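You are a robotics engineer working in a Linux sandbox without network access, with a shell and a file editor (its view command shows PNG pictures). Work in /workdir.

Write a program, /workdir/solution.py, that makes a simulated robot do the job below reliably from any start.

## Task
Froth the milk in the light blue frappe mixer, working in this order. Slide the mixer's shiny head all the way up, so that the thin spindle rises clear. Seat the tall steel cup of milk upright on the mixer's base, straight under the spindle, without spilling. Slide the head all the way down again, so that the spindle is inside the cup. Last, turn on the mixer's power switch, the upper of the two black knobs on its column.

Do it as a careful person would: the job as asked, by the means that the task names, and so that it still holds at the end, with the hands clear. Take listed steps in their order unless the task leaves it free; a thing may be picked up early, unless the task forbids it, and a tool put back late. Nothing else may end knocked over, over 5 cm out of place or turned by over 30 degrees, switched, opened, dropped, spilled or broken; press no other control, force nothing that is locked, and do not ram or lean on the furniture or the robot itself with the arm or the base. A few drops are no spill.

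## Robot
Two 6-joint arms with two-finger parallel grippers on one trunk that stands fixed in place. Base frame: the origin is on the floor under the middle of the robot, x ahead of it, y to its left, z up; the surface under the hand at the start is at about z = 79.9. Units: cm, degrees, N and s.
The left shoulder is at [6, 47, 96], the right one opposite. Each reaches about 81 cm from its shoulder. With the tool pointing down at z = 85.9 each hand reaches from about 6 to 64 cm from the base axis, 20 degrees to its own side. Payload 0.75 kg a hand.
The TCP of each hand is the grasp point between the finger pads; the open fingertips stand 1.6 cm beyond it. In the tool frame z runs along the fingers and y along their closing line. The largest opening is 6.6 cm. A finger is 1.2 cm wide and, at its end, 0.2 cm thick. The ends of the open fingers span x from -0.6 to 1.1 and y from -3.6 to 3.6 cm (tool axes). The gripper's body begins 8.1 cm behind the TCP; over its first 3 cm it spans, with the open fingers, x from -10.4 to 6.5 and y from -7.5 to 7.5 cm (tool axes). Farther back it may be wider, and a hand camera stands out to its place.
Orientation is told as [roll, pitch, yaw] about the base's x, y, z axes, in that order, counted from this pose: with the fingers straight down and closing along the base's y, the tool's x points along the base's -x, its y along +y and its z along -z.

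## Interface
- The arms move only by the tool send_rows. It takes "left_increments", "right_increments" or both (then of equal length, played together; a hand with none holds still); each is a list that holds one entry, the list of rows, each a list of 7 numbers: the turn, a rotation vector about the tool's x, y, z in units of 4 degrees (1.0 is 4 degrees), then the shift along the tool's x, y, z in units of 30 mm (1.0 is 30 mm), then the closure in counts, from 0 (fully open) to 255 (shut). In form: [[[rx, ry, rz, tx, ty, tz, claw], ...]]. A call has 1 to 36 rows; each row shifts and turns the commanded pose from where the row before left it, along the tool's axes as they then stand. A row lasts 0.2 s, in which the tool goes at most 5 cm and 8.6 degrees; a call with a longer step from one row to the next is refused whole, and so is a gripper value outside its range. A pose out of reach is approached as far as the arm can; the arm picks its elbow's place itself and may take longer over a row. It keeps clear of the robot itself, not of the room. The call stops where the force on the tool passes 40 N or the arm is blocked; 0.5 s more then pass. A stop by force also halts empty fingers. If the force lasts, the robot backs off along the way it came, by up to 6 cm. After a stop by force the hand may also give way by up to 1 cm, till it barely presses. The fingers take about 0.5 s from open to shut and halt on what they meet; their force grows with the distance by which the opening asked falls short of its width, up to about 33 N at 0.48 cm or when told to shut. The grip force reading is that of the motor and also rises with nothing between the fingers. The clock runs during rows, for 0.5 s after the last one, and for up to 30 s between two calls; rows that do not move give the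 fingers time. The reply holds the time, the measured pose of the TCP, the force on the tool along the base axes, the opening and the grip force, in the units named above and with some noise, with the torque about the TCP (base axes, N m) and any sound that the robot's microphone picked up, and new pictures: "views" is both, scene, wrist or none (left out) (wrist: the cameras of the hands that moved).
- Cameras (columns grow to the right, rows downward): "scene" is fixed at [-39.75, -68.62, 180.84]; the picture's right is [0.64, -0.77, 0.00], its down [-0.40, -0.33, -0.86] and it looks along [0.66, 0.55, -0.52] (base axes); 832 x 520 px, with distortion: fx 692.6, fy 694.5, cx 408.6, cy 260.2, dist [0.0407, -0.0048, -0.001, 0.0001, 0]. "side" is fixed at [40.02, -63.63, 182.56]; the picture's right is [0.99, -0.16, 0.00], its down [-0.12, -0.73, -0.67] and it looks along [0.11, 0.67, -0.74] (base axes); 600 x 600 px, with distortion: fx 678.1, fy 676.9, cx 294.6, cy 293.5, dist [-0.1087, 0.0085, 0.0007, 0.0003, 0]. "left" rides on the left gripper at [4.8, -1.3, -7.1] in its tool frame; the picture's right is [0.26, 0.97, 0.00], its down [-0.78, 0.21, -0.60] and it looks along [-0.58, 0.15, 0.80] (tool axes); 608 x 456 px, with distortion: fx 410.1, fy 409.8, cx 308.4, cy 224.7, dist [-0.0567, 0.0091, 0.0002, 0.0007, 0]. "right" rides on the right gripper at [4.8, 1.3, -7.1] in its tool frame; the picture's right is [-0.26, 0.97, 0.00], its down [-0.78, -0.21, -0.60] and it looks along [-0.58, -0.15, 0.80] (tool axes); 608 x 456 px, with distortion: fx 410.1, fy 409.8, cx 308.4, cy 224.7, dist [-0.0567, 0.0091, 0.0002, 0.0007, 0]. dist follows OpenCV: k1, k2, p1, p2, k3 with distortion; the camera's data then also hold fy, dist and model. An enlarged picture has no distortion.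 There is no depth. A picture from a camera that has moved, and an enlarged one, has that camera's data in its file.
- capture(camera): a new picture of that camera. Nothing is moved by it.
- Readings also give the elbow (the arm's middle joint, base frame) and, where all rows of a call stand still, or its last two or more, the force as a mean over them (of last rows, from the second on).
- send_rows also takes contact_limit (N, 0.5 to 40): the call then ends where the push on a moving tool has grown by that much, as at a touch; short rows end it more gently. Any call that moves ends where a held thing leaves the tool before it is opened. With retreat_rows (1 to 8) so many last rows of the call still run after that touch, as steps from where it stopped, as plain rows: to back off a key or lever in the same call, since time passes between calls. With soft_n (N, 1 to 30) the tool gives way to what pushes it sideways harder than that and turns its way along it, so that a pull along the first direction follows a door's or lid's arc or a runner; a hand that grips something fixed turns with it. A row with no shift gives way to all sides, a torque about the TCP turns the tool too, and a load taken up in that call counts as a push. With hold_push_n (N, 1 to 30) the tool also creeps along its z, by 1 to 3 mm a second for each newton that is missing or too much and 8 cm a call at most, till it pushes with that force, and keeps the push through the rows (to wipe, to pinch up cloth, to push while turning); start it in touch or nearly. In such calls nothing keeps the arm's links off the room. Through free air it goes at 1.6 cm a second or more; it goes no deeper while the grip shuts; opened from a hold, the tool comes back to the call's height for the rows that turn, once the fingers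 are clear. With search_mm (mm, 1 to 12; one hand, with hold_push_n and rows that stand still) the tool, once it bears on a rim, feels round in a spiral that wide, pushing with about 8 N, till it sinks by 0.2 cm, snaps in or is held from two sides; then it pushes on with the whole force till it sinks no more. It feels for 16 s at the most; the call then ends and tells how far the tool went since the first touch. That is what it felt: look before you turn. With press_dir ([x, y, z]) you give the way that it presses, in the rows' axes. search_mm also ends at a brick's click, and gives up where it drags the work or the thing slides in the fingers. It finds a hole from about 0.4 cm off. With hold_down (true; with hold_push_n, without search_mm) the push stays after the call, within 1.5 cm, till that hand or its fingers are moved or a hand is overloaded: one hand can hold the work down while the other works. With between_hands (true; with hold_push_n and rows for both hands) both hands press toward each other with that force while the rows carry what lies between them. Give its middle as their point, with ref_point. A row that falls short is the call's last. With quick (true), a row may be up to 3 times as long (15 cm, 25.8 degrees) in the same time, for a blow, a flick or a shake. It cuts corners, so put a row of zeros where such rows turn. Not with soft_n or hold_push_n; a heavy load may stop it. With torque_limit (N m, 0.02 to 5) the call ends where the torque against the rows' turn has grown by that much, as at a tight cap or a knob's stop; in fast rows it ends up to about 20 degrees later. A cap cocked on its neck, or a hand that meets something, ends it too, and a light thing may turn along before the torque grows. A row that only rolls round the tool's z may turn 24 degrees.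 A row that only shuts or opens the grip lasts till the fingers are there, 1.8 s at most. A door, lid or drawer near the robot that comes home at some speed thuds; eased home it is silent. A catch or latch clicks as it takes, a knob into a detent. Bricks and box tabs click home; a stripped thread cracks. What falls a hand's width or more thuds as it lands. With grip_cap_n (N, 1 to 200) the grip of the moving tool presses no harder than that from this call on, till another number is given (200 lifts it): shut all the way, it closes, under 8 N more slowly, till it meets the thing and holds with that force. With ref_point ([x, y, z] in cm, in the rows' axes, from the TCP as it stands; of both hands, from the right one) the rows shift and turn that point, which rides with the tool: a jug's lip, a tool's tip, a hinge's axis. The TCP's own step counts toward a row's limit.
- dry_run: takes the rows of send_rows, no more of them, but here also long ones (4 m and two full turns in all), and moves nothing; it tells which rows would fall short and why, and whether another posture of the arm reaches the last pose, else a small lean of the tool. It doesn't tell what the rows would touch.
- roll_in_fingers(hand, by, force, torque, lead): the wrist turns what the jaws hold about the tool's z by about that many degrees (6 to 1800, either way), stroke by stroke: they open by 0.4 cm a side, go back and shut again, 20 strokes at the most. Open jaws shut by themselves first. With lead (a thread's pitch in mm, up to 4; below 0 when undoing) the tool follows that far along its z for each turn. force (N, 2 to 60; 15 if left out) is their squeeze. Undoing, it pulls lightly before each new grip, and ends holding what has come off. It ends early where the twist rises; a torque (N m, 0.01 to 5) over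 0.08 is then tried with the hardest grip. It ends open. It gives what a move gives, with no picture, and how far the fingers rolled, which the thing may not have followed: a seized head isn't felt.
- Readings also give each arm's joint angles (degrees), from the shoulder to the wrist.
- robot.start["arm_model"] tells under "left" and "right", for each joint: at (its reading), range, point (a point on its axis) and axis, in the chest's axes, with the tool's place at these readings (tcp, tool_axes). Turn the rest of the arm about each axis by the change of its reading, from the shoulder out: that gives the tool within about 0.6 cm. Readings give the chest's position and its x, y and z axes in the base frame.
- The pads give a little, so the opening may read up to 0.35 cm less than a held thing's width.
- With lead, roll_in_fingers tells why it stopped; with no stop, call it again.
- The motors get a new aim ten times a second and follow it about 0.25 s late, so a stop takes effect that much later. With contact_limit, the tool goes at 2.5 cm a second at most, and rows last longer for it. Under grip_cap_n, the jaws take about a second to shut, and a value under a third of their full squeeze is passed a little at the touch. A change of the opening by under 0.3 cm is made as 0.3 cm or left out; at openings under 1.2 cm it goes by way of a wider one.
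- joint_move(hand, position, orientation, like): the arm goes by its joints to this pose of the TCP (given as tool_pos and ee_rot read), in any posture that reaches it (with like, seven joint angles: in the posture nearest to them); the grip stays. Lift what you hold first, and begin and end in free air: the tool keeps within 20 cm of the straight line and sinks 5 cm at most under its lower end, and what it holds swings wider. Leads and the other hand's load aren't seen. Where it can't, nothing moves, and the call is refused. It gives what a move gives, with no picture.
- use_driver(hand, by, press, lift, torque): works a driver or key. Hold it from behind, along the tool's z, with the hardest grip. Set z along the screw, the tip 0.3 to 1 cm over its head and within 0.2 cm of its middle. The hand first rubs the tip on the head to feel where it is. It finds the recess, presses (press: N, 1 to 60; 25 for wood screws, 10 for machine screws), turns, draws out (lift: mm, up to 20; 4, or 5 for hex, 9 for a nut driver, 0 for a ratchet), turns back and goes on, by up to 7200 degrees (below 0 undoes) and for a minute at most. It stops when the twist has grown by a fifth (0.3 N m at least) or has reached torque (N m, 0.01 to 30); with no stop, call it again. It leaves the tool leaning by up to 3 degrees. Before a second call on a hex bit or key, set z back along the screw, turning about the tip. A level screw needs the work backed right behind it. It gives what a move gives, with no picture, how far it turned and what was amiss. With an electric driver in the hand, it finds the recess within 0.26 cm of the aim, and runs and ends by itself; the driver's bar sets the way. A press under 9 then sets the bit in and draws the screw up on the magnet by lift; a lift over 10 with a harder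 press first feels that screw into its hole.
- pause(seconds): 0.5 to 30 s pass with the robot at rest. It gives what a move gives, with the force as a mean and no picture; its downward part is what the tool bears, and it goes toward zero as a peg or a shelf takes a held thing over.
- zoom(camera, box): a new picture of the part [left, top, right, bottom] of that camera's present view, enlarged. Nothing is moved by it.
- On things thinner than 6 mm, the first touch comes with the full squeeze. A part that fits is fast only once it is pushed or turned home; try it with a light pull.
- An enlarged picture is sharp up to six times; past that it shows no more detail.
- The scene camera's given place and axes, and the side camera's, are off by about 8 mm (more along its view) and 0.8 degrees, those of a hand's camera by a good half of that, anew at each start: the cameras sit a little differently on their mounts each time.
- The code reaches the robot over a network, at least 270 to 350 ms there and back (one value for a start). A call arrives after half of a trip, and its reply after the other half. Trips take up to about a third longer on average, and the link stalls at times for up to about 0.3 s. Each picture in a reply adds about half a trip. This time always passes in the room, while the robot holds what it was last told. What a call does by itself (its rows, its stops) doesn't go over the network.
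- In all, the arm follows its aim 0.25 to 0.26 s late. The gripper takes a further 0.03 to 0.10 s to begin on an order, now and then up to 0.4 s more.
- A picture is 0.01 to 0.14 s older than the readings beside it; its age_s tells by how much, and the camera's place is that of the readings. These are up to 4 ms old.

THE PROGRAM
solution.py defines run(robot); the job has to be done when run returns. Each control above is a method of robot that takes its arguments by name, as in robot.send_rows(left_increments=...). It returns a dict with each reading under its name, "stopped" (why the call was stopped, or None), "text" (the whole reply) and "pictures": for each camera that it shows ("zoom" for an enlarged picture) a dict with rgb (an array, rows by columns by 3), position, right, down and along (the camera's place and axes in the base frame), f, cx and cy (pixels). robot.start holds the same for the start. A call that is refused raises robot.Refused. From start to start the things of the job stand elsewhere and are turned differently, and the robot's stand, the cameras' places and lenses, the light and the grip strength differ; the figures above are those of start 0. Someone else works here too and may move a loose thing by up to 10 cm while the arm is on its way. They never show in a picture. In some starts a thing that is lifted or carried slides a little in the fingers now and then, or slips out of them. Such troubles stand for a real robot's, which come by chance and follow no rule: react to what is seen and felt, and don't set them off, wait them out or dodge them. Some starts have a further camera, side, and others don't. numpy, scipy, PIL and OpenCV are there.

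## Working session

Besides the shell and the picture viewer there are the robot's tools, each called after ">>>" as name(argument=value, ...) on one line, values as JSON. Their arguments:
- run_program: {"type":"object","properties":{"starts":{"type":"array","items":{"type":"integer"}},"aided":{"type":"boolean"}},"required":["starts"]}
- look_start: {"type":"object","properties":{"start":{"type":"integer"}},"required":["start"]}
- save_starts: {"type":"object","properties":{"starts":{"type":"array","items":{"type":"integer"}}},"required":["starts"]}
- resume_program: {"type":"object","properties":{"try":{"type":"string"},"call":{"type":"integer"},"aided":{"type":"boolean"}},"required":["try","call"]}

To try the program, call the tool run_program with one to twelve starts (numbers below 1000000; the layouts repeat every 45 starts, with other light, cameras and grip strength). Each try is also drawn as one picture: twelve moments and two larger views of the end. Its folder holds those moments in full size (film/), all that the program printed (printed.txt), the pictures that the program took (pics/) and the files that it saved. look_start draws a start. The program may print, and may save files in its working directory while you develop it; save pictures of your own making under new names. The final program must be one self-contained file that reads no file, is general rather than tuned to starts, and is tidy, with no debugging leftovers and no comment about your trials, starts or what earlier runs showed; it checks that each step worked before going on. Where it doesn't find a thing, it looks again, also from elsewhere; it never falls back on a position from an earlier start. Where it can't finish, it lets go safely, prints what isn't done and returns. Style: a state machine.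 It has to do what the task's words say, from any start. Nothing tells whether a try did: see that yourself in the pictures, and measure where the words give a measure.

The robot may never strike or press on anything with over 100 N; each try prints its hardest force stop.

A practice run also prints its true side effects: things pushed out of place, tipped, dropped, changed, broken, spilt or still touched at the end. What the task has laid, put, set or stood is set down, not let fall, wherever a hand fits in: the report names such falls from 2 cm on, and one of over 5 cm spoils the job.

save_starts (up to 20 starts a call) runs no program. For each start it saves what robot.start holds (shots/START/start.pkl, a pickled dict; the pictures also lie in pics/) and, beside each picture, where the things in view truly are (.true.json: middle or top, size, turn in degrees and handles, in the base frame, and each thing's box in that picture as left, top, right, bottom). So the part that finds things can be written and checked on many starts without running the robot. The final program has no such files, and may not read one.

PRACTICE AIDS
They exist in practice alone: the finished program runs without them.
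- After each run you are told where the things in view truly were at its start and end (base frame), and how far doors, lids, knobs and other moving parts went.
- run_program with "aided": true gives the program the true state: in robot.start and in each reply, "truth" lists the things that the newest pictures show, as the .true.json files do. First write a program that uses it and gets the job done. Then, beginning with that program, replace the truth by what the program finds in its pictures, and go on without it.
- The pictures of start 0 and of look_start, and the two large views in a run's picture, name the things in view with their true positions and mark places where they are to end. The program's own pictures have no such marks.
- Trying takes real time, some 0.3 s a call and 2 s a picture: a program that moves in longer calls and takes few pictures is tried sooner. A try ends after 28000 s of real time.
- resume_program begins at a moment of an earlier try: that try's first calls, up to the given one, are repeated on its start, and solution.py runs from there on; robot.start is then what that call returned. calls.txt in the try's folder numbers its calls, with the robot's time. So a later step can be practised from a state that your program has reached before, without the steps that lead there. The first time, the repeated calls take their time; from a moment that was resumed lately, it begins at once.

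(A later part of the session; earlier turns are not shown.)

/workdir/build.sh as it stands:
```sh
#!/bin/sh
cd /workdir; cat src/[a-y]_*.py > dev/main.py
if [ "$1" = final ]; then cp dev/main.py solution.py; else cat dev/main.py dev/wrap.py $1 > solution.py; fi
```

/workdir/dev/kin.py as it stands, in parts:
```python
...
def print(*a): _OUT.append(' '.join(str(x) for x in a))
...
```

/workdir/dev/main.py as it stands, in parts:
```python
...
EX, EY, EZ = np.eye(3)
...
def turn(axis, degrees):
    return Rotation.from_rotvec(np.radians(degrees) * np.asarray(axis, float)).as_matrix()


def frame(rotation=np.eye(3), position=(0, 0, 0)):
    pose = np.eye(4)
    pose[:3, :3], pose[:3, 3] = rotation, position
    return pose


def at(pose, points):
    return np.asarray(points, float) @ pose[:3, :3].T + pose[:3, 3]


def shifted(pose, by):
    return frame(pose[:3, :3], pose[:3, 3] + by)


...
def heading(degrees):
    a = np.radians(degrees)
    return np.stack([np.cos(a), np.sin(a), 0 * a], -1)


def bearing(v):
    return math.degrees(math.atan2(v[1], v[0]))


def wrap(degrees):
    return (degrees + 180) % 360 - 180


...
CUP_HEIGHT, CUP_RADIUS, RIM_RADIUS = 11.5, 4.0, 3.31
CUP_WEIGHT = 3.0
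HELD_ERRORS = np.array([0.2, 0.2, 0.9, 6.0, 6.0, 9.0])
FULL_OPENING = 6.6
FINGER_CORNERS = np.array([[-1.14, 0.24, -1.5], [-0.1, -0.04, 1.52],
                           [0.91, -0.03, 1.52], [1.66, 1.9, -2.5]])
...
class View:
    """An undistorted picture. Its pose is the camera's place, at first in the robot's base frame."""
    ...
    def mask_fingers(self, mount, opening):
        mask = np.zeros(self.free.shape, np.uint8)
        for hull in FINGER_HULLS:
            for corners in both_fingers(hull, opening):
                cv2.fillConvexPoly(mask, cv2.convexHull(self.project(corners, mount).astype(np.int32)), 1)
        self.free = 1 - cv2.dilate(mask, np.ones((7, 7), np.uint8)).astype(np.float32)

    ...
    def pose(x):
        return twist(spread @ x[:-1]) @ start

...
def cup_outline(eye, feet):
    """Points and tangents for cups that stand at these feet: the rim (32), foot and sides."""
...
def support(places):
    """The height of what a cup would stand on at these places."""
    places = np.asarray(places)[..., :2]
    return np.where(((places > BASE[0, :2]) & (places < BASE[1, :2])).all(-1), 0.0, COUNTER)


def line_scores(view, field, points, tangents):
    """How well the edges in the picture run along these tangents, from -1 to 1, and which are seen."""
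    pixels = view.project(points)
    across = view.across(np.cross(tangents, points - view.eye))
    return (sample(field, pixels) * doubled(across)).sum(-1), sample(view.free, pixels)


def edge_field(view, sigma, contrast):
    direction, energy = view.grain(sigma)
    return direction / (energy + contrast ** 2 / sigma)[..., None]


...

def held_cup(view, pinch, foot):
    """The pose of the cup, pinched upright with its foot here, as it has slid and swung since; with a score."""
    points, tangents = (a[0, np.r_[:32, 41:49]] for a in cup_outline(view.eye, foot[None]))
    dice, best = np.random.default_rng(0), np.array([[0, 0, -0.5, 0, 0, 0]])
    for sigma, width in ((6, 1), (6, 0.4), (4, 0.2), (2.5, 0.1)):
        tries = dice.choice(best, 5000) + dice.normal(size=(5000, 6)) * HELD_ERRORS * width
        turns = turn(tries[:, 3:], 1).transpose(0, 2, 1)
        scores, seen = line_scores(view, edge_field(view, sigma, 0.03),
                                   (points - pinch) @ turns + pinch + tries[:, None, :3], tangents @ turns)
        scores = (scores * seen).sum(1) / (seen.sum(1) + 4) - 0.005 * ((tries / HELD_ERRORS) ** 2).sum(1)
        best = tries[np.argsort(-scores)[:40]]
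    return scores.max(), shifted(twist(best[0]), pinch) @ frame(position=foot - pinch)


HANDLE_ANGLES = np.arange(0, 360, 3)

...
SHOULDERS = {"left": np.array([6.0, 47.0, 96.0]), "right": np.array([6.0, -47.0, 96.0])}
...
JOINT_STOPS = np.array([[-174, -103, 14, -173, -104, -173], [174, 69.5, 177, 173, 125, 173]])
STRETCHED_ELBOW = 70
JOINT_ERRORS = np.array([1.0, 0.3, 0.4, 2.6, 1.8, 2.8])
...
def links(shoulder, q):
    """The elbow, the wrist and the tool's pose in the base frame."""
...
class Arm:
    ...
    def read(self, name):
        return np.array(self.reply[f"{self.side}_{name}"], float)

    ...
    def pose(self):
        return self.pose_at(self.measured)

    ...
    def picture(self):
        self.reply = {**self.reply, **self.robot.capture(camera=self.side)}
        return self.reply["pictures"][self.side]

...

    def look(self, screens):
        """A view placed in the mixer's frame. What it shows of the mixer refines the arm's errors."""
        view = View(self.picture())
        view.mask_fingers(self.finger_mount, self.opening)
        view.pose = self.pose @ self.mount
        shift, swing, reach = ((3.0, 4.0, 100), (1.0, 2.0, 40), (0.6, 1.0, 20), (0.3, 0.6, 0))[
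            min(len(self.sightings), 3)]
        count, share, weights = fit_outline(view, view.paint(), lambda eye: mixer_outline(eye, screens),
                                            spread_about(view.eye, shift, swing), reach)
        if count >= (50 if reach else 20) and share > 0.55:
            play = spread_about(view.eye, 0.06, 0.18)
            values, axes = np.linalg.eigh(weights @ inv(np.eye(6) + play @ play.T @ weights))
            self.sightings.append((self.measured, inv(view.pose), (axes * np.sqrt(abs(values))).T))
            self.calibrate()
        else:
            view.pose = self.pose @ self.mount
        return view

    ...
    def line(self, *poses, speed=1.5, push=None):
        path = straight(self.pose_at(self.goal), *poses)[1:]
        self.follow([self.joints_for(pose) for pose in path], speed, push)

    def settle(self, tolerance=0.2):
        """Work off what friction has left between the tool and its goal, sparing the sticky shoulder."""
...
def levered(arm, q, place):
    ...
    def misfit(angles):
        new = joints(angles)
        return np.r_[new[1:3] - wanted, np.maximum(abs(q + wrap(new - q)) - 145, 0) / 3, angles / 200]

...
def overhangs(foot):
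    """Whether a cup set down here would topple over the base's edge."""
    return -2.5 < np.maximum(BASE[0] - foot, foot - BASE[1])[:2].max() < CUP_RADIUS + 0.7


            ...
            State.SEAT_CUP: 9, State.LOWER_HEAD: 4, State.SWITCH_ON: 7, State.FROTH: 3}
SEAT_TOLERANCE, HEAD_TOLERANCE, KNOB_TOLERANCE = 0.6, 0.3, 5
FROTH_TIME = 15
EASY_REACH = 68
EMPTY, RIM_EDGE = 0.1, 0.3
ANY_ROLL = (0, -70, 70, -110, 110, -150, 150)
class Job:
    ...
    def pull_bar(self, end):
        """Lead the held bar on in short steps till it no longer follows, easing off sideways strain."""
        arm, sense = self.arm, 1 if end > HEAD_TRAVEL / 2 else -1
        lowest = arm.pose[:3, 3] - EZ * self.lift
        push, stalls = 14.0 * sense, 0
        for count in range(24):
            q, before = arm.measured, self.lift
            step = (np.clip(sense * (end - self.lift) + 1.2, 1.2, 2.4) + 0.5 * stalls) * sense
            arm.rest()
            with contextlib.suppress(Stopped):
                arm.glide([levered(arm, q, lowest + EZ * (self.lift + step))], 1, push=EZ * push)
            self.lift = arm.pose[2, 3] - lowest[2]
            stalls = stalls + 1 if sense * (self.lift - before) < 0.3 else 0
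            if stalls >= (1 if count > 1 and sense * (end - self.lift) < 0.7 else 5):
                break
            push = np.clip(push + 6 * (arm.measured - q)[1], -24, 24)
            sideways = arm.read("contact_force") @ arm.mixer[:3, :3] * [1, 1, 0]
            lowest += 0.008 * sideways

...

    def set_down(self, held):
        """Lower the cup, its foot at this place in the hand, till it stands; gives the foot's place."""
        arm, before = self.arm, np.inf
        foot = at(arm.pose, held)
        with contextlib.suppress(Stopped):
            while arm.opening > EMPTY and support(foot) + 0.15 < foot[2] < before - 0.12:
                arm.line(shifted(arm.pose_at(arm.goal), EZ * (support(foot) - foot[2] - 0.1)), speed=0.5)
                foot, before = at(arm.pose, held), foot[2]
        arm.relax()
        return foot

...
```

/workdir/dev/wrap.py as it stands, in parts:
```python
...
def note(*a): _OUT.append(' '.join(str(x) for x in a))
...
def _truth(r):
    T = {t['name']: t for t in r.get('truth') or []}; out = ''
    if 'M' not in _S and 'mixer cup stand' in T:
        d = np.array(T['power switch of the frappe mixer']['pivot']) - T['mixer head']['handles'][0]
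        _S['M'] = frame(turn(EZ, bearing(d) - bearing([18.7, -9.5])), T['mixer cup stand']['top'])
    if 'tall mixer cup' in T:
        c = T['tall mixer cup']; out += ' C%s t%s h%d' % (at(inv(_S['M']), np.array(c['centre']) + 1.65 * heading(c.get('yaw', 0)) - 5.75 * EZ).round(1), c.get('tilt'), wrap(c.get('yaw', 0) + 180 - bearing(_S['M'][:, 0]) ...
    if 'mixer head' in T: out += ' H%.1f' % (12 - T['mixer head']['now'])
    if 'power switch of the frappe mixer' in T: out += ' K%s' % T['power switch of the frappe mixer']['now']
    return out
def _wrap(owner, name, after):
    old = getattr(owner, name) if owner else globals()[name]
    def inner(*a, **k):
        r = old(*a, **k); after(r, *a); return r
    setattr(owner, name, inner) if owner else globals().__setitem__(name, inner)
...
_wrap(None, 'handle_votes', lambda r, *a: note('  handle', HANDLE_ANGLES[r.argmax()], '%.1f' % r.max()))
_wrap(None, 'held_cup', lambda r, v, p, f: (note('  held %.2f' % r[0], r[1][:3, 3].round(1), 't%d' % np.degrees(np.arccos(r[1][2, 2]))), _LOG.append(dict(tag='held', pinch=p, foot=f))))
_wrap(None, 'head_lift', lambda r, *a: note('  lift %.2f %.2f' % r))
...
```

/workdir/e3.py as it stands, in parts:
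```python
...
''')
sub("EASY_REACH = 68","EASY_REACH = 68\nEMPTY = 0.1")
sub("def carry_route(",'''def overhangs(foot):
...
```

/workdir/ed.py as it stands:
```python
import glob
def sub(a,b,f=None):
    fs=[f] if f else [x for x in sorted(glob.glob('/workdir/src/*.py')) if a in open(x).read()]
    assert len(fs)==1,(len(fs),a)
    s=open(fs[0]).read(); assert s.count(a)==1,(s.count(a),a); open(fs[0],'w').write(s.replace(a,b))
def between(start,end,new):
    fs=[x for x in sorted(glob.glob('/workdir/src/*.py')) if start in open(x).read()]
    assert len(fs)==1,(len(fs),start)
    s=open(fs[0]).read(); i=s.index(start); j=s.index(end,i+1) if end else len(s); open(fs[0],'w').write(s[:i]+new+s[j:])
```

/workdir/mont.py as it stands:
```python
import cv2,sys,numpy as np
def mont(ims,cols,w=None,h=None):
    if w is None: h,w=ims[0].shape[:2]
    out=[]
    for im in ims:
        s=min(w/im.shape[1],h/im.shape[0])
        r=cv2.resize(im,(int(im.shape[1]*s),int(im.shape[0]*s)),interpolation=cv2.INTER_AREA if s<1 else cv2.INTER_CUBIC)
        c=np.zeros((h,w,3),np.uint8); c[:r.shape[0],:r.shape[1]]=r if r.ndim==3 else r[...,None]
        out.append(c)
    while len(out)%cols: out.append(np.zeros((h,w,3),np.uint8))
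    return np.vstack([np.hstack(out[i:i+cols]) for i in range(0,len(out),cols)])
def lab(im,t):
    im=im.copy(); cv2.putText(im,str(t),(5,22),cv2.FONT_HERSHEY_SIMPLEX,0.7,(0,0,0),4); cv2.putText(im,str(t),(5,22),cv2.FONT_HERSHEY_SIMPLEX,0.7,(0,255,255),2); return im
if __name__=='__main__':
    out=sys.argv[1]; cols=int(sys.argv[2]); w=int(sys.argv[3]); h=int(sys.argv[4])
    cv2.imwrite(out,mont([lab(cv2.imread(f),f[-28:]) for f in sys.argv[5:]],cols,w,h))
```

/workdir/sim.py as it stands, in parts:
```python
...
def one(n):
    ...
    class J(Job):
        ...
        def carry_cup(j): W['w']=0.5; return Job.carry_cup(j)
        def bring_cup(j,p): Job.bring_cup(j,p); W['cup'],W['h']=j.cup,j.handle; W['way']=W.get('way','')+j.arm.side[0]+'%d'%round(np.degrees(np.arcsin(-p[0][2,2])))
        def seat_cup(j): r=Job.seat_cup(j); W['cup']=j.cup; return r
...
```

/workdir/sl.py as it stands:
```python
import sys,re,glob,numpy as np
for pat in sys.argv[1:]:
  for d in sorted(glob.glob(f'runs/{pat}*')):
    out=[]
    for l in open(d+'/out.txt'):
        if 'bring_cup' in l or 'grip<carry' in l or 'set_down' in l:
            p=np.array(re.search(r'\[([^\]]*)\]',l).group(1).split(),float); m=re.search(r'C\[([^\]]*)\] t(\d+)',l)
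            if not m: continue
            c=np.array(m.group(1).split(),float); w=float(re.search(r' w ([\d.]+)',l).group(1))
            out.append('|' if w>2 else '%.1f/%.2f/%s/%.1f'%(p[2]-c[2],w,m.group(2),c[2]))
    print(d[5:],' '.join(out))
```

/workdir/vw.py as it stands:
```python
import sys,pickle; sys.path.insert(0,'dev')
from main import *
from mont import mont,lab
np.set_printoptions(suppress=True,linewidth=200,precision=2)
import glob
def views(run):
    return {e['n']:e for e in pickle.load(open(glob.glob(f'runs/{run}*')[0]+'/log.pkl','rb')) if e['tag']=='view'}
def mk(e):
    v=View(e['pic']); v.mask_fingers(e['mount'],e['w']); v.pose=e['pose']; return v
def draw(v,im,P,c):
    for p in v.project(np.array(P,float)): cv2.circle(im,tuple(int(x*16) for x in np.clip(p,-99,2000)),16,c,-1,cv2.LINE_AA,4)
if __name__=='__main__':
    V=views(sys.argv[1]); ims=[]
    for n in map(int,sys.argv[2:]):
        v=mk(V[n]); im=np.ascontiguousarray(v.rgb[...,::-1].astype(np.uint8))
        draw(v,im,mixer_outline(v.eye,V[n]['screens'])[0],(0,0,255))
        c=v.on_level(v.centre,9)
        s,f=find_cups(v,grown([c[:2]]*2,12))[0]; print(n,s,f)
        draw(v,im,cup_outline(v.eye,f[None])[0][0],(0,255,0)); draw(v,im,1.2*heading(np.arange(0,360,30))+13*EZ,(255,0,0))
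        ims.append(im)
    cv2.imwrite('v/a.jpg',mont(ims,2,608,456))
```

```bash
cd /workdir && python3 - <<'E'
from ed import *
sub("np.maximum(abs(q + wrap(new - q)) - 145, 0) / 3","np.maximum(abs(q + wrap(new - q)) - WOUND_UP, 0) / 3")
sub("STRETCHED_ELBOW = 70","STRETCHED_ELBOW, WOUND_UP = 70, 150")
sub("""            if stalls >= (1 if count > 1 and sense * (end - self.lift) < 0.7 else 5):
                break""","""            near_end = count > 1 and sense * (end - self.lift) < 0.7
            if stalls >= (1 if near_end else 5) or abs(arm.measured).max() > WOUND_UP - 2:
                break""")
s=open('dev/wrap.py').read()
s=s.replace("if 'M' not in _S and 'mixer cup stand' in T:","if 'M' not in _S and all(k in T for k in ('mixer cup stand', 'mixer head', 'power switch of the frappe mixer')):").replace("    if 'tall mixer cup' in T:","    if 'tall mixer cup' in T and 'M' in _S:")
open('dev/wrap.py','w').write(s)
E
mv runs/031_start666 /tmp/ 
cat > hc.py <<'E'
from vw import *
import re,os
D=[]
for pat in sys.argv[1:]:
  for d in sorted(glob.glob(f'runs/{pat}*')):
    L=pickle.load(open(d+'/log.pkl','rb')); lines=open(d+'/out.txt').read().split('\n')
    T=[];last=None
    for l in lines:
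        m=re.search(r'C\[([^\]]*)\] t(\d+)',l)
        if m: last=(np.array(m.group(1).split(),float),int(m.group(2)))
        if l.startswith('held'): T.append(last)
    k=0
    for i,e in enumerate(L):
        if e['tag']=='held':
            r=[x for x in L[:i] if 'r' in x][-1]['r']
            c=[t for t in r['truth'] if t['name']=='tall mixer cup']
            D.append(dict(run=d[5:],view=L[i-1],pinch=e['pinch'],foot=e['foot'],true=T[k][0],tilt=T[k][1],c=c[0] if c else None)); k+=1
pickle.dump(D,open('v/held.pkl','wb'))
print(len(D)); print(D[1]['c'])
E
./build.sh; python3 hc.py 031; for d in runs/031*; do echo $d; grep -B3 "^held" $d/out.txt | grep -o "C\[[^]]*\] t[0-9]*\|^held.*" | awk '/^held/{print p " -> " $0} {p=$0}' | head -4; done
```

```text
50
{'name': 'tall mixer cup', 'centre': [61.9, -20.1, 86.7], 'size': [11.3, 8.0, 11.5], 'yaw': 166.0, 'tilt': 9, 'foot_top_z': [79.9, 93.5]}
runs/031_start436
C[-22.2 24.3 -1.4] t9 -> held 0.67 [-20.9 24. -1.8] t9
C[-13.2 -0.8 -1.2] t9 -> held 0.69 [-12.4 -0.7 -1.3] t9
C[-13.2 -0.9 1.3] t9 -> held 0.71 [-12.6 -0.9 1.2] t8
C[-3.2 -4.2 1. ] t10 -> held 0.70 [-2.3 -4.2 0.8] t8
runs/031_start574
C[-18.8 34.7 -1.2] t3 -> held 0.61 [-18.4 35.2 -1.3] t4
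C[-24.4 10.5 -1.1] t4 -> held 0.65 [-24.6 11.1 -1. ] t2
C[-23.7 11.3 -1.1] t5 -> held 0.64 [-24.1 11.8 -1.2] t4
C[-13.9 -1.2 -1. ] t5 -> held 0.66 [-14. -0.8 -1.4] t3
runs/031_start620
C[0.1 23. -1.2] t3 -> held 0.68 [-3.1 23.6 -2.3] t16
C[-13.5 14.5 -1.6] t4 -> held 0.69 [-16.1 15.7 -2.7] t18
C[-21.3 7.6 -1.5] t4 -> held 0.67 [-23.5 9.4 -2.6] t18
C[-21. 8.3 -1.2] t7 -> held 0.63 [-21.9 8.3 -1.4] t7
runs/031_start712
C[1.3 25.6 -1.6] t9 -> held 0.70 [1.8 25. -1.5] t9
C[-23.8 7.1 -1.8] t9 -> held 0.73 [-23.9 6.5 -1.6] t8
C[-23.6 7.3 -1.5] t5 -> held 0.59 [-23.9 8.7 -1.6] t8
C[-14.6 -1.1 -1.2] t5 -> held 0.55 [-15.6 -2.2 -2. ] t9
runs/031_start758
C[-9.4 30.7 -1.2] t6 -> held 0.67 [-9.9 31.1 -1.3] t4
C[-23.8 10.8 -1.2] t6 -> held 0.69 [-23.6 11. -1.4] t5
C[-23. 11.7 -1.5] t6 -> held 0.69 [-23.6 12.4 -1.6] t6
C[-13.9 -0.9 -1.2] t6 -> held 0.71 [-13.9 -0.2 -1.5] t5
runs/031_start804
C[-17.5 13.9 -1.7] t4 -> held 0.67 [-17.8 14.2 -1.6] t3
C[-13.8 -1. -1.5] t5 -> held 0.70 [-14. -0.8 -1.6] t4
C[-13.8 -1.1 1. ] t5 -> held 0.69 [-14.2 -0.5 1.3] t6
C[-3.7 -4.1 1. ] t6 -> held 0.69 [-4.4 -3.7 1.2] t5
runs/031_start850
C[-14.2 24.2 -1.5] t4 -> held 0.62 [-14.8 24. -1.3] t4
C[-14.2 7.1 -1.2] t5 -> held 0.61 [-14.7 6.9 -0.9] t5
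C[-14.1 6.9 1.3] t5 -> held 0.62 [-15. 6.9 1.5] t5
C[-3.9 3.9 1. ] t5 -> held 0.65 [-4.3 3.8 1.2] t4
runs/031_start897
C[-4.3 17. -1. ] t7 -> held 0.60 [-5.1 17.1 -1. ] t5
C[-13.9 14. -0.8] t7 -> held 0.61 [-14.5 14. -0.9] t5
C[-24.7 4.2 -1. ] t7 -> held 0.62 [-25.6 4.4 -1. ] t6
C[-24.9 3.8 -1.5] t6 -> held 0.59 [-27.5 1.5 -2.5] t22
runs/031_start943
C[-28.1 28. -1.3] t5 -> held 0.68 [-28.2 28.2 -1.7] t5
C[-24. 10.9 -1. ] t5 -> held 0.71 [-24.1 11.1 -1.5] t4
C[-23.8 12. -0.8] t11 -> held 0.55 [-25.1 11.2 -1.6] t11
C[-14.5 -0. -0.8] t11 -> held 0.59 [-16.2 -0.4 -1.4] t12
```

```bash
cd /workdir && cat > t4.py <<'E'
from vw import *
import re,time
D=pickle.load(open('v/held.pkl','rb'))
L=pickle.load(open('runs/028_start390/log.pkl','rb'))
i=[k for k,e in enumerate(L) if 'r' in e and e['r']['t']==165.7][0]
e=[x for x in L[:i] if x['tag']=='view'][-1]; S=SHOULDERS['right']
dq=np.array(re.search(r'look %d r \d+ dq \[([^\]]*)'%e['n'],open('runs/028_start390/out.txt').read()).group(1).split(),float)
W=e['pose']@inv(e['mount'])@inv(links(S,e['q']+dq)[2])
first=W@links(S,L[i]['q']+dq)[2]; held=at(inv(first),[-24.7,12.6,-3])
for k,f in enumerate(['030','029']):
    r=pickle.load(open(f'runs/{f}_start390/held.pkl','rb')); hand=W@links(S,L[i+k]['q']+dq)[2]
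    D.append(dict(run=f,view=dict(pic=r['pictures']['right'],mount=e['mount'],w=r['right_grip_width'],pose=hand@e['mount']),pinch=at(hand,FINGER_CORNERS[2]),foot=at(hand,held),true=np.array([-24.7,12.6,[-2.7,-2.8][k]]),tilt=5))
if __name__=='__main__':
  ims=[]
  for k,d in enumerate(D):
    if sys.argv[1:] and str(k) not in sys.argv[1:]: continue
    v=mk(d['view']); t=time.time(); s,P=held_cup(v,d['pinch'],d['foot']); mid=at(P,5.75*EZ)-5.75*EZ
    print(k,d['run'][4:],'%.2f'%s,'err',mid-d['true'],'t',round(np.degrees(np.arccos(P[2,2]))),d['tilt'],'true-exp %.2f'%(d['true'][2]-d['foot'][2]),'%.1f'%(time.time()-t))
    im=np.ascontiguousarray((v.rgb[...,::-1]+40*(1-v.free[...,None])).clip(0,255).astype(np.uint8))
    draw(v,im,at(P,cup_outline(at(inv(P),v.eye),np.zeros((1,3)))[0][0]),(0,255,0)); draw(v,im,cup_outline(v.eye,d['foot'][None])[0][0],(0,0,255)); ims.append(im)
  cv2.imwrite('v/a.jpg',mont(ims[:6],3,608,456))
E
python3 t4.py | awk '{print}' | cut -c1-100; python3 t4.py 0 10 13 21 42 50 >/dev/null
```

```text
0 start436 0.67 err [ 0.36 -0.36 -0.49] t 9 9 true-exp 0.51 0.2
1 start436 0.69 err [-0.15 -0.17 -0.18] t 10 9 true-exp 0.53 0.2
2 start436 0.71 err [-0.23 -0.2  -0.16] t 8 9 true-exp 0.47 0.2
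3 start436 0.70 err [-0.   -0.15 -0.26] t 9 10 true-exp 0.49 0.2
4 start574 0.61 err [ 0.08  0.21 -0.08] t 4 3 true-exp 0.39 0.2
5 start574 0.65 err [-0.37  0.43  0.11] t 2 4 true-exp 0.29 0.2
6 start574 0.64 err [-0.06  0.17 -0.14] t 4 5 true-exp 0.43 0.2
7 start574 0.66 err [ 0.06  0.02 -0.39] t 4 5 true-exp 0.62 0.2
8 start574 0.67 err [-0.04  0.06 -0.28] t 4 5 true-exp 0.59 0.2
9 start574 0.65 err [-0.02 -0.17 -0.33] t 4 5 true-exp 0.64 0.2
10 start620 0.68 err [-1.59  0.34 -1.3 ] t 17 3 true-exp 0.19 0.2
11 start620 0.69 err [-1.02  0.29 -1.36] t 18 4 true-exp -0.06 0.2
12 start620 0.67 err [-0.88  0.55 -1.4 ] t 18 4 true-exp -0.01 0.2
13 start620 0.63 err [-0.29 -0.39 -0.21] t 7 7 true-exp 0.56 0.2
14 start620 0.65 err [-0.37 -0.34 -0.16] t 7 8 true-exp 0.66 0.2
15 start620 0.64 err [-0.32 -0.26 -0.1 ] t 8 8 true-exp 0.63 0.2
16 start620 0.65 err [-0.14 -0.36 -0.1 ] t 7 8 true-exp 0.69 0.2
17 start712 0.70 err [-0.27 -0.02  0.03] t 9 9 true-exp 0.31 0.2
18 start712 0.73 err [-0.38  0.16  0.14] t 8 9 true-exp 0.16 0.2
19 start712 0.59 err [ 0.01  0.61 -0.18] t 8 5 true-exp 0.42 0.2
20 start712 0.55 err [-0.2  -0.59 -0.88] t 10 5 true-exp 0.29 0.2
21 start712 0.56 err [ 0.23 -0.22 -0.07] t 5 5 true-exp 0.34 0.2
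22 start712 0.57 err [-0.1  -0.56 -1.06] t 10 5 true-exp 0.32 0.2
23 start758 0.67 err [-0.6  -0.02 -0.13] t 4 6 true-exp 0.33 0.2
24 start758 0.69 err [-0.31  0.03 -0.19] t 5 6 true-exp 0.35 0.2
25 start758 0.69 err [-0.23  0.15 -0.18] t 6 6 true-exp 0.60 0.2
26 start758 0.71 err [ 0.15  0.12 -0.32] t 6 6 true-exp 0.60 0.2
27 start758 0.69 err [-0.06 -0.08 -0.4 ] t 6 7 true-exp 0.72 0.2
28 start758 0.69 err [-0.22 -0.08 -0.26] t 6 7 true-exp 0.67 0.2
29 start804 0.67 err [-0.16  0.07  0.07] t 3 4 true-exp 0.09 0.2
30 start804 0.70 err [-0.01 -0.22 -0.09] t 5 5 true-exp 0.09 0.2
31 start804 0.69 err [-0.21 -0.01  0.22] t 6 5 true-exp 0.04 0.2
32 start804 0.69 err [-0.54 -0.09  0.13] t 6 6 true-exp 0.14 0.2
33 start850 0.62 err [-0.5   0.24  0.18] t 5 4 true-exp 0.29 0.2
34 start850 0.61 err [-0.29  0.28  0.23] t 5 5 true-exp 0.25 0.2
35 start850 0.62 err [-0.46  0.41  0.13] t 6 5 true-exp 0.29 0.2
36 start850 0.65 err [-0.28  0.42  0.21] t 5 5 true-exp 0.30 0.2
37 start897 0.60 err [-0.6   0.63 -0.05] t 5 7 true-exp 0.48 0.2
38 start897 0.61 err [-0.39  0.5  -0.13] t 5 7 true-exp 0.49 0.2
39 start897 0.62 err [-0.39  0.58 -0.07] t 6 7 true-exp 0.51 0.2
40 start897 0.59 err [-1.1  -0.72 -1.47] t 22 6 true-exp 0.36 0.2
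41 start897 0.56 err [-1.59 -0.81 -1.39] t 22 6 true-exp 0.44 0.2
42 start897 0.57 err [-1.52 -0.77 -1.48] t 22 6 true-exp 0.53 0.2
43 start897 0.56 err [-0.91 -0.23 -1.75] t 21 7 true-exp 0.51 0.2
44 start943 0.68 err [-0.44 -0.16 -0.45] t 5 5 true-exp 0.49 0.2
45 start943 0.71 err [-0.44 -0.08 -0.48] t 4 5 true-exp 0.51 0.2
46 start943 0.55 err [-0.24 -0.73 -0.89] t 11 11 true-exp 0.99 0.2
47 start943 0.59 err [-0.48 -0.6  -0.76] t 12 11 true-exp 0.87 0.2
48 start943 0.59 err [-0.22 -0.25 -0.94] t 12 11 true-exp 0.89 0.2
49 start943 0.60 err [-0.94 -0.69 -0.74] t 13 11 true-exp 0.95 0.2
50  0.61 err [-0.56 -1.05 -1.68] t 25 5 true-exp 0.30 0.2
51  0.69 err [-0.12  0.91  0.23] t 4 5 true-exp -1.59 0.2
```

View /workdir/v/a.jpg

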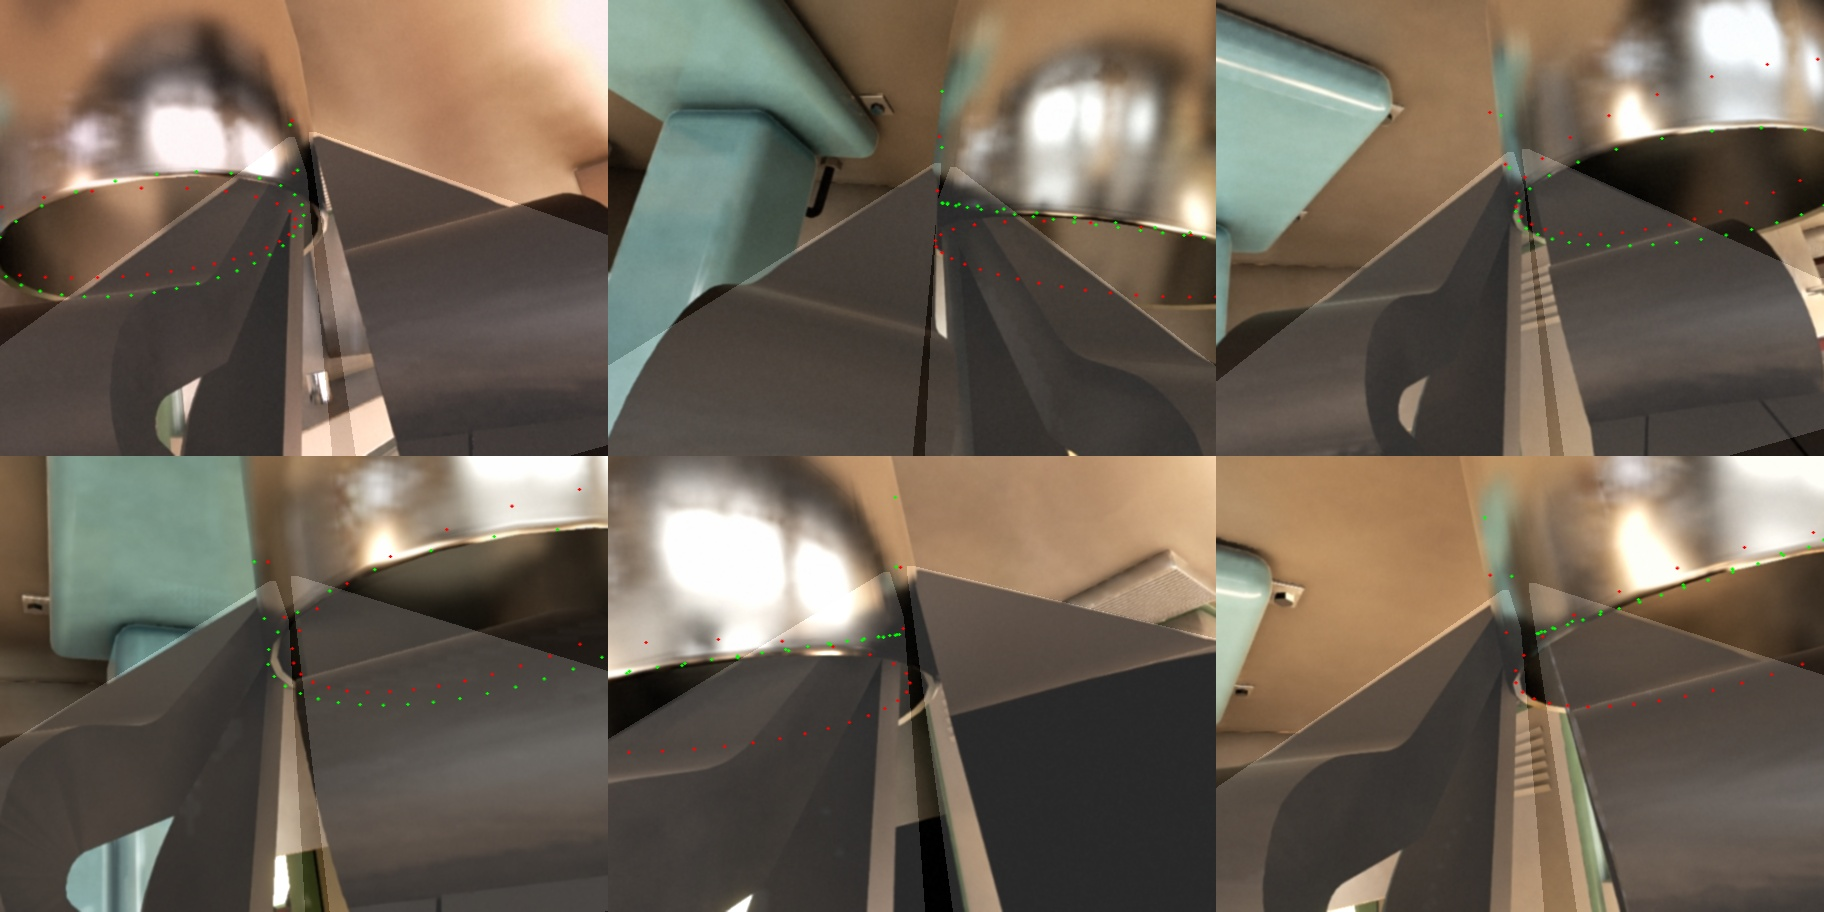

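```bash
cd /workdir && cat > t5.py <<'E'
from t4 import *
def rim_drop(view, pinch, foot):
    angle = bearing(view.eye - foot) + np.linspace(-60, 60, 40)
    points, tangents = foot + RIM_RADIUS * heading(angle) + CUP_HEIGHT * EZ, heading(angle + 90)
    inward = heading(bearing(foot - pinch))
    tries = np.array(list(itertools.product(np.arange(-0.8, 2.5, 0.05), range(-4, 17, 1), range(-12, 13, 4))))
    turns = turn(tries[:, 1:] @ [np.cross(inward, EZ), EZ], 1).transpose(0, 2, 1)
    scores, seen = line_scores(view, edge_field(view, 3, 0.03),
                               (points - pinch) @ turns + pinch - tries[:, :1, None] * EZ, tangents @ turns)
    scores = (scores * seen).sum(1) / (seen.sum(1) + 4) - 0.01 * norm((tries - [0, 6, 0]) / [2, 4, 5], axis=1) ** 2
    k=scores.argmax()
    return scores.max(), tries[k], (points - pinch) @ turns[k] + pinch - tries[k,0] * EZ
ims=[]
for k,d in enumerate(D):
    if sys.argv[1:] and str(k) not in sys.argv[1:]: continue
    v=mk(d['view']); hand=v.pose@inv(d['view']['mount']); off=d['pinch']-at(hand,FINGER_CORNERS[2]); v.pose=shifted(v.pose,off)
    t=time.time(); s,x,P=rim_drop(v,d['pinch'],d['foot'])
    print(k,d['run'][4:],'%.2f'%s,x,d['tilt'],'true slide %.2f'%(d['foot'][2]-d['true'][2]+0.06*d['tilt']),'pitch %d'%np.degrees(np.arcsin(-hand[2,2])),'%.1f'%(time.time()-t))
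    im=np.ascontiguousarray((v.rgb[...,::-1]+40*(1-v.free[...,None])).clip(0,255).astype(np.uint8))
    draw(v,im,P,(0,255,0)); ims.append(im)
cv2.imwrite('v/a.jpg',mont(ims[:6],3,608,456))
E
python3 t5.py
```

```text
0 start436 0.78 [0.6 8.  4. ] 9 true slide 0.03 pitch 50 0.1
1 start436 0.78 [0.55 6.   4.  ] 9 true slide 0.01 pitch 50 0.1
2 start436 0.78 [0.4 6.  0. ] 9 true slide 0.07 pitch 50 0.1
3 start436 0.80 [0.65 7.   4.  ] 10 true slide 0.11 pitch 49 0.1
4 start574 0.71 [-0.3  5.  -4. ] 3 true slide -0.21 pitch 58 0.1
5 start574 0.72 [-0.35  5.   -4.  ] 4 true slide -0.05 pitch 57 0.1
6 start574 0.75 [-0.15  5.   -4.  ] 5 true slide -0.13 pitch 54 0.1
7 start574 0.75 [ 0.  5. -4.] 5 true slide -0.32 pitch 53 0.1
8 start574 0.76 [-0.15  5.    0.  ] 5 true slide -0.29 pitch 53 0.1
9 start574 0.76 [ 0.  5. -4.] 5 true slide -0.34 pitch 53 0.1
10 start620 0.76 [0.2 4.  0. ] 3 true slide -0.01 pitch 49 0.1
11 start620 0.74 [ 0.3  4.  -4. ] 4 true slide 0.30 pitch 49 0.1
12 start620 0.75 [ 0.4  5.  -4. ] 4 true slide 0.25 pitch 49 0.1
13 start620 0.79 [ 0.05  9.   -4.  ] 7 true slide -0.14 pitch 54 0.1
14 start620 0.80 [-0.1  7.   0. ] 8 true slide -0.18 pitch 53 0.1
15 start620 0.79 [0. 9. 0.] 8 true slide -0.15 pitch 54 0.1
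16 start620 0.80 [0. 9. 0.] 8 true slide -0.21 pitch 53 0.1
17 start712 0.77 [0.1 5.  0. ] 9 true slide 0.23 pitch 46 0.1
18 start712 0.76 [0.15 5.   0.  ] 9 true slide 0.38 pitch 46 0.1
19 start712 0.75 [0.05 7.   0.  ] 5 true slide -0.12 pitch 54 0.1
20 start712 0.77 [0.15 7.   0.  ] 5 true slide 0.01 pitch 53 0.1
21 start712 0.77 [ 0.3  7.  -4. ] 5 true slide -0.04 pitch 54 0.1
22 start712 0.78 [ 0.35  7.   -4.  ] 5 true slide -0.02 pitch 53 0.1
23 start758 0.75 [ 0.05  7.   -4.  ] 6 true slide 0.03 pitch 58 0.1
24 start758 0.76 [ 0.1  7.  -4. ] 6 true slide 0.01 pitch 57 0.1
25 start758 0.74 [-0.1  6.  -4. ] 6 true slide -0.24 pitch 49 0.1
26 start758 0.76 [ 0.1  7.  -8. ] 6 true slide -0.24 pitch 49 0.1
27 start758 0.76 [ 0.  7. -4.] 7 true slide -0.30 pitch 49 0.1
28 start758 0.76 [ 0.2  7.  -8. ] 7 true slide -0.25 pitch 48 0.1
29 start804 0.76 [-0.1  7.  -4. ] 4 true slide 0.15 pitch 54 0.1
30 start804 0.78 [-0.05  6.   -4.  ] 5 true slide 0.21 pitch 54 0.1
31 start804 0.78 [ 0.  7. -4.] 5 true slide 0.26 pitch 54 0.1
32 start804 0.79 [-0.05  7.    0.  ] 6 true slide 0.22 pitch 54 0.1
33 start850 0.73 [-0.35  5.    0.  ] 4 true slide -0.05 pitch 53 0.1
34 start850 0.76 [-0.25  6.    0.  ] 5 true slide 0.05 pitch 53 0.1
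35 start850 0.79 [-0.2  7.   0. ] 5 true slide 0.01 pitch 53 0.1
36 start850 0.78 [0. 7. 4.] 5 true slide -0.00 pitch 53 0.1
37 start897 0.76 [-0.05  7.    4.  ] 7 true slide -0.06 pitch 58 0.1
38 start897 0.76 [0.05 7.   4.  ] 7 true slide -0.07 pitch 57 0.1
39 start897 0.76 [-0.05  7.    4.  ] 7 true slide -0.09 pitch 58 0.1
40 start897 0.65 [0.05 6.   4.  ] 6 true slide -0.00 pitch 50 0.1
41 start897 0.67 [0.1 6.  4. ] 6 true slide -0.08 pitch 50 0.1
42 start897 0.64 [0. 7. 0.] 6 true slide -0.17 pitch 50 0.1
43 start897 0.63 [0.15 3.   8.  ] 7 true slide -0.09 pitch 50 0.1
44 start943 0.72 [ 0.15  4.   -8.  ] 5 true slide -0.19 pitch 57 0.1
45 start943 0.77 [ 0.05  4.   -4.  ] 5 true slide -0.21 pitch 56 0.1
46 start943 0.69 [ 0.05 14.    0.  ] 11 true slide -0.33 pitch 54 0.1
47 start943 0.70 [ 0. 12. -4.] 11 true slide -0.21 pitch 54 0.1
48 start943 0.71 [ 0.1 13.  -4. ] 11 true slide -0.23 pitch 53 0.1
49 start943 0.71 [ 0. 11. -4.] 11 true slide -0.29 pitch 53 0.1
50  0.67 [ 0.1  3.  -4. ] 5 true slide 0.00 pitch 53 0.1
51  0.79 [ 1.45  4.   -4.  ] 5 true slide 1.89 pitch 53 0.1
```

```bash
cd /workdir && python3 - <<'E'
from ed import *
between("def held_cup(","HANDLE_ANGLES = ",'''def rim_drop(view, pinch, foot):
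    """How far the rim of a cup, pinched with its foot here, has slid down since; with a score."""
    angle = bearing(view.eye - foot) + np.linspace(-60, 60, 40)
    near_rim = foot + RIM_RADIUS * heading(angle) + CUP_HEIGHT * EZ
    tries = np.array(list(itertools.product(np.arange(-0.8, 2.5, 0.05), range(-4, 17), range(-12, 13, 4))))
    turns = turn(tries[:, 1:] @ [heading(bearing(foot - pinch) - 90), EZ], 1).transpose(0, 2, 1)
    points = (near_rim - pinch) @ turns + pinch - tries[:, :1, None] * EZ
    scores, seen = line_scores(view, edge_field(view, 3, 0.03), points, heading(angle + 90) @ turns)
    oddness = norm((tries - [0, 6, 0]) / [2, 4, 5], axis=1) ** 2
    scores = (scores * seen).sum(1) / (seen.sum(1) + 4) - 0.01 * oddness
    return scores.max(), tries[scores.argmax(), 0]


''')
sub("HELD_ERRORS = np.array([0.2, 0.2, 0.9, 6.0, 6.0, 9.0])\n","")
sub('''    def look(self, screens):
        """A view placed in the mixer's frame. What it shows of the mixer refines the arm's errors."""
        view = View(self.picture())
        view.mask_fingers(self.finger_mount, self.opening)
        view.pose = self.pose @ self.mount
''','''    def glance(self):
        """A view placed in the mixer's frame by the arm's readings."""
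        view = View(self.picture())
        view.mask_fingers(self.finger_mount, self.opening)
        view.pose = self.pose @ self.mount
        return view

    def look(self, screens):
        """A view placed by what it shows of the mixer, which also refines the arm's errors."""
        view = self.glance()
''')
between("    def bring_cup(","    def set_down(",'''    def measure_slide(self, held):
        """How far the cup, taken with its foot at this place in the hand, is seen to hang lower."""
        arm = self.arm
        score, drop = rim_drop(arm.glance(), at(arm.pose, FINGER_CORNERS[2]), at(arm.pose, held))
        return max(drop, 0.0) if score > 0.5 else 0.0

    def bring_cup(self, poses):
        """Carry the pinched cup through the poses for as long as it hardly slides; set it down."""
        arm, first = self.arm, self.arm.pose
        held, reached, firm = at(inv(first), self.cup), None, None
        standing, slid = self.measure_slide(held), 0.0
        for pose in poses:
            try:
                arm.line(shifted(pose, EZ * slid), speed=1.3, push=EZ * CUP_WEIGHT)
            except Stopped:
                if arm.opening > EMPTY and reached is not None and overhangs(at(arm.pose, held)):
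                    with contextlib.suppress(Stopped):
                        arm.line(reached)
                break
            reached, firm = pose, firm or max(0.75 * arm.opening, EMPTY)
            if arm.opening > firm:
                arm.settle(0.4)
            slid = max(self.measure_slide(held) - standing, 0.0)
            if arm.opening <= firm or slid > SLIDE_TOLERANCE:
                break
        foot = self.set_down(at(inv(first), self.cup - EZ * slid))
        turned = wrap(bearing(arm.pose[:, 1]) - bearing(first[:, 1]))
        self.cup, self.votes = np.r_[foot[:2], support(foot)], np.roll(self.votes, round(turned / 3))

''')
sub("EMPTY, RIM_EDGE = 0.1, 0.3","EMPTY = 0.1")
sub("SEAT_TOLERANCE, HEAD_TOLERANCE, KNOB_TOLERANCE = 0.6, 0.3, 5","SEAT_TOLERANCE, SLIDE_TOLERANCE, HEAD_TOLERANCE, KNOB_TOLERANCE = 0.6, 0.7, 0.3, 5")
s=open('dev/wrap.py').read()
i=s.index("_wrap(None, 'held_cup'"); j=s.index("\n",i)
s=s[:i]+"_wrap(None, 'rim_drop', lambda r, v, p, f: note('  held %.2f %.2f' % r))"+s[j:]
open('dev/wrap.py','w').write(s)
s=open('sl.py').read()
s=s.replace("        if 'bring_cup' in l","        if l.startswith('held'): out.append('<'+l.split()[2]+'>'); continue\n        if 'bring_cup' in l")
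open('sl.py','w').write(s)
E
cat sim.py; ./build.sh
```

```text
import os; os.environ['OMP_NUM_THREADS']=os.environ['OPENBLAS_NUM_THREADS']='1'
from off import *
import main, time, io, multiprocessing as mp
def one(n):
    s=n%45; j=fake(s); rng=np.random.default_rng(n); W=dict(cup=j.cup.copy(),h=j.handle,lift=0,knob=0); log=[]; t0=time.process_time()
    if n>=45:
        while True:
            c=W['cup']+heading(rng.uniform(0,360))*rng.uniform(3,10)
            if np.maximum(BASE[0]-c,c-BASE[1])[:2].max()>4.5 and c[0]>-33 and (c[1]<33 or c[0]<-19): break
        W['cup']=c; W['h']=rng.uniform(0,360)
    first=W['cup'].copy(); h0=W['h']
    j.cup=None; j.votes[:]=0
    class A(Arm):
        measured=property(lambda a:a.goal)
        opening=property(lambda a:FULL_OPENING*(1-a.claw/255) or W['w'])
        def send(a,c): pass
        def read(a,name): return np.zeros(3)
        def look(a,s): a.sightings.append(0)
        def follow(a,path,speed,push=None):
            if speed==3.5:
                g=min(a.clearance(q,a.ob,a.opening) for q in path)
                if g<0.5: log.append('%s %.1f'%(sys._getframe(3).f_code.co_name,g))
            elif a.claw==255 and W['w']==0.5: W['q2']=min(W.get('q2',99),min(q[2] for q in path))
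            a.goal=np.array(path[-1])
        def travel(a,goal,ob): a.ob=ob; Arm.travel(a,goal,ob)
    for a in j.arms:
        a.__class__=A; e=np.zeros(18); e[:6]=rng.normal(size=6)*JOINT_ERRORS; a.set_errors(e)
    def votes(v,f): return 8*np.exp(-(wrap(HANDLE_ANGLES-W['h'])/8)**2)
    main.held_cup=lambda v,p,f:(0.7,frame(position=f)); main.find_cups=lambda *a:[(0.8,W['cup'])]; main.handle_votes=votes; main.head_lift=lambda v:(0.6,W['lift']); main.knob_angle=lambda v:(150,W['knob'])
    class J(Job):
        def find_mixer(j): j.use(j.nearest_arm(POWER_KNOB)); return State.RAISE_HEAD
        def cup_searches(j,l): yield None,None
        def slide_head(j,e): W['w']=1.4; return Job.slide_head(j,e)
        def pull_bar(j,end):
            a=j.arm; low=a.pose[:3,3]-EZ*j.lift
            for l in np.linspace(j.lift,end,7)[1:]: a.goal=levered(a,a.goal,low+EZ*l)
            j.lift=W['lift']=end
        def carry_cup(j): W['w']=0.5; return Job.carry_cup(j)
        def bring_cup(j,p): Job.bring_cup(j,p); W['cup'],W['h']=j.cup,j.handle; W['way']=W.get('way','')+j.arm.side[0]+'%d'%round(np.degrees(np.arcsin(-p[0][2,2])))
        def seat_cup(j): r=Job.seat_cup(j); W['cup']=j.cup; return r
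        def switch_on(j): W['w']=1.4; r=Job.switch_on(j); W['knob']=90; return r
    j.__class__=J; out=io.StringIO()
    with contextlib.redirect_stdout(out): j.run()
    o=out.getvalue()
    return n,o.startswith('Done'),'%d cup %s h%d %s q2 %d %.0fs %s %s'%(n,first[:2].round(),h0,W.get('way'),W.get('q2',0),time.process_time()-t0,log,'' if o.startswith('Done') else o[:70]),bool(log) or W.get('q2',99)<46
if __name__=='__main__':
    R=mp.Pool(int(os.cpu_count())).map(one,range(int(sys.argv[1]),int(sys.argv[2])),1)
    for n,ok,t,warn in R:
        if not ok or warn or len(sys.argv)>3: print(t)
    print(sum(r[1] for r in R),'of',len(R))
```

```bash
cd /workdir && sed -i 's/main.held_cup=lambda v,p,f:(0.7,frame(position=f))/main.rim_drop=lambda v,p,f:(0.7,0.1)/; s/        def look(a,s): a.sightings.append(0)/        def look(a,s): a.sightings.append(0)\n        def glance(a): pass/' sim.py && python3 sim.py 0 8 && ./build.sh
```

```text
5 cup [ 8. 19.] h324 l42r54 q2 43 1s [] 
6 cup [-13.  17.] h84 l54 q2 55 1s ['look_at 0.5'] 
8 of 8
```

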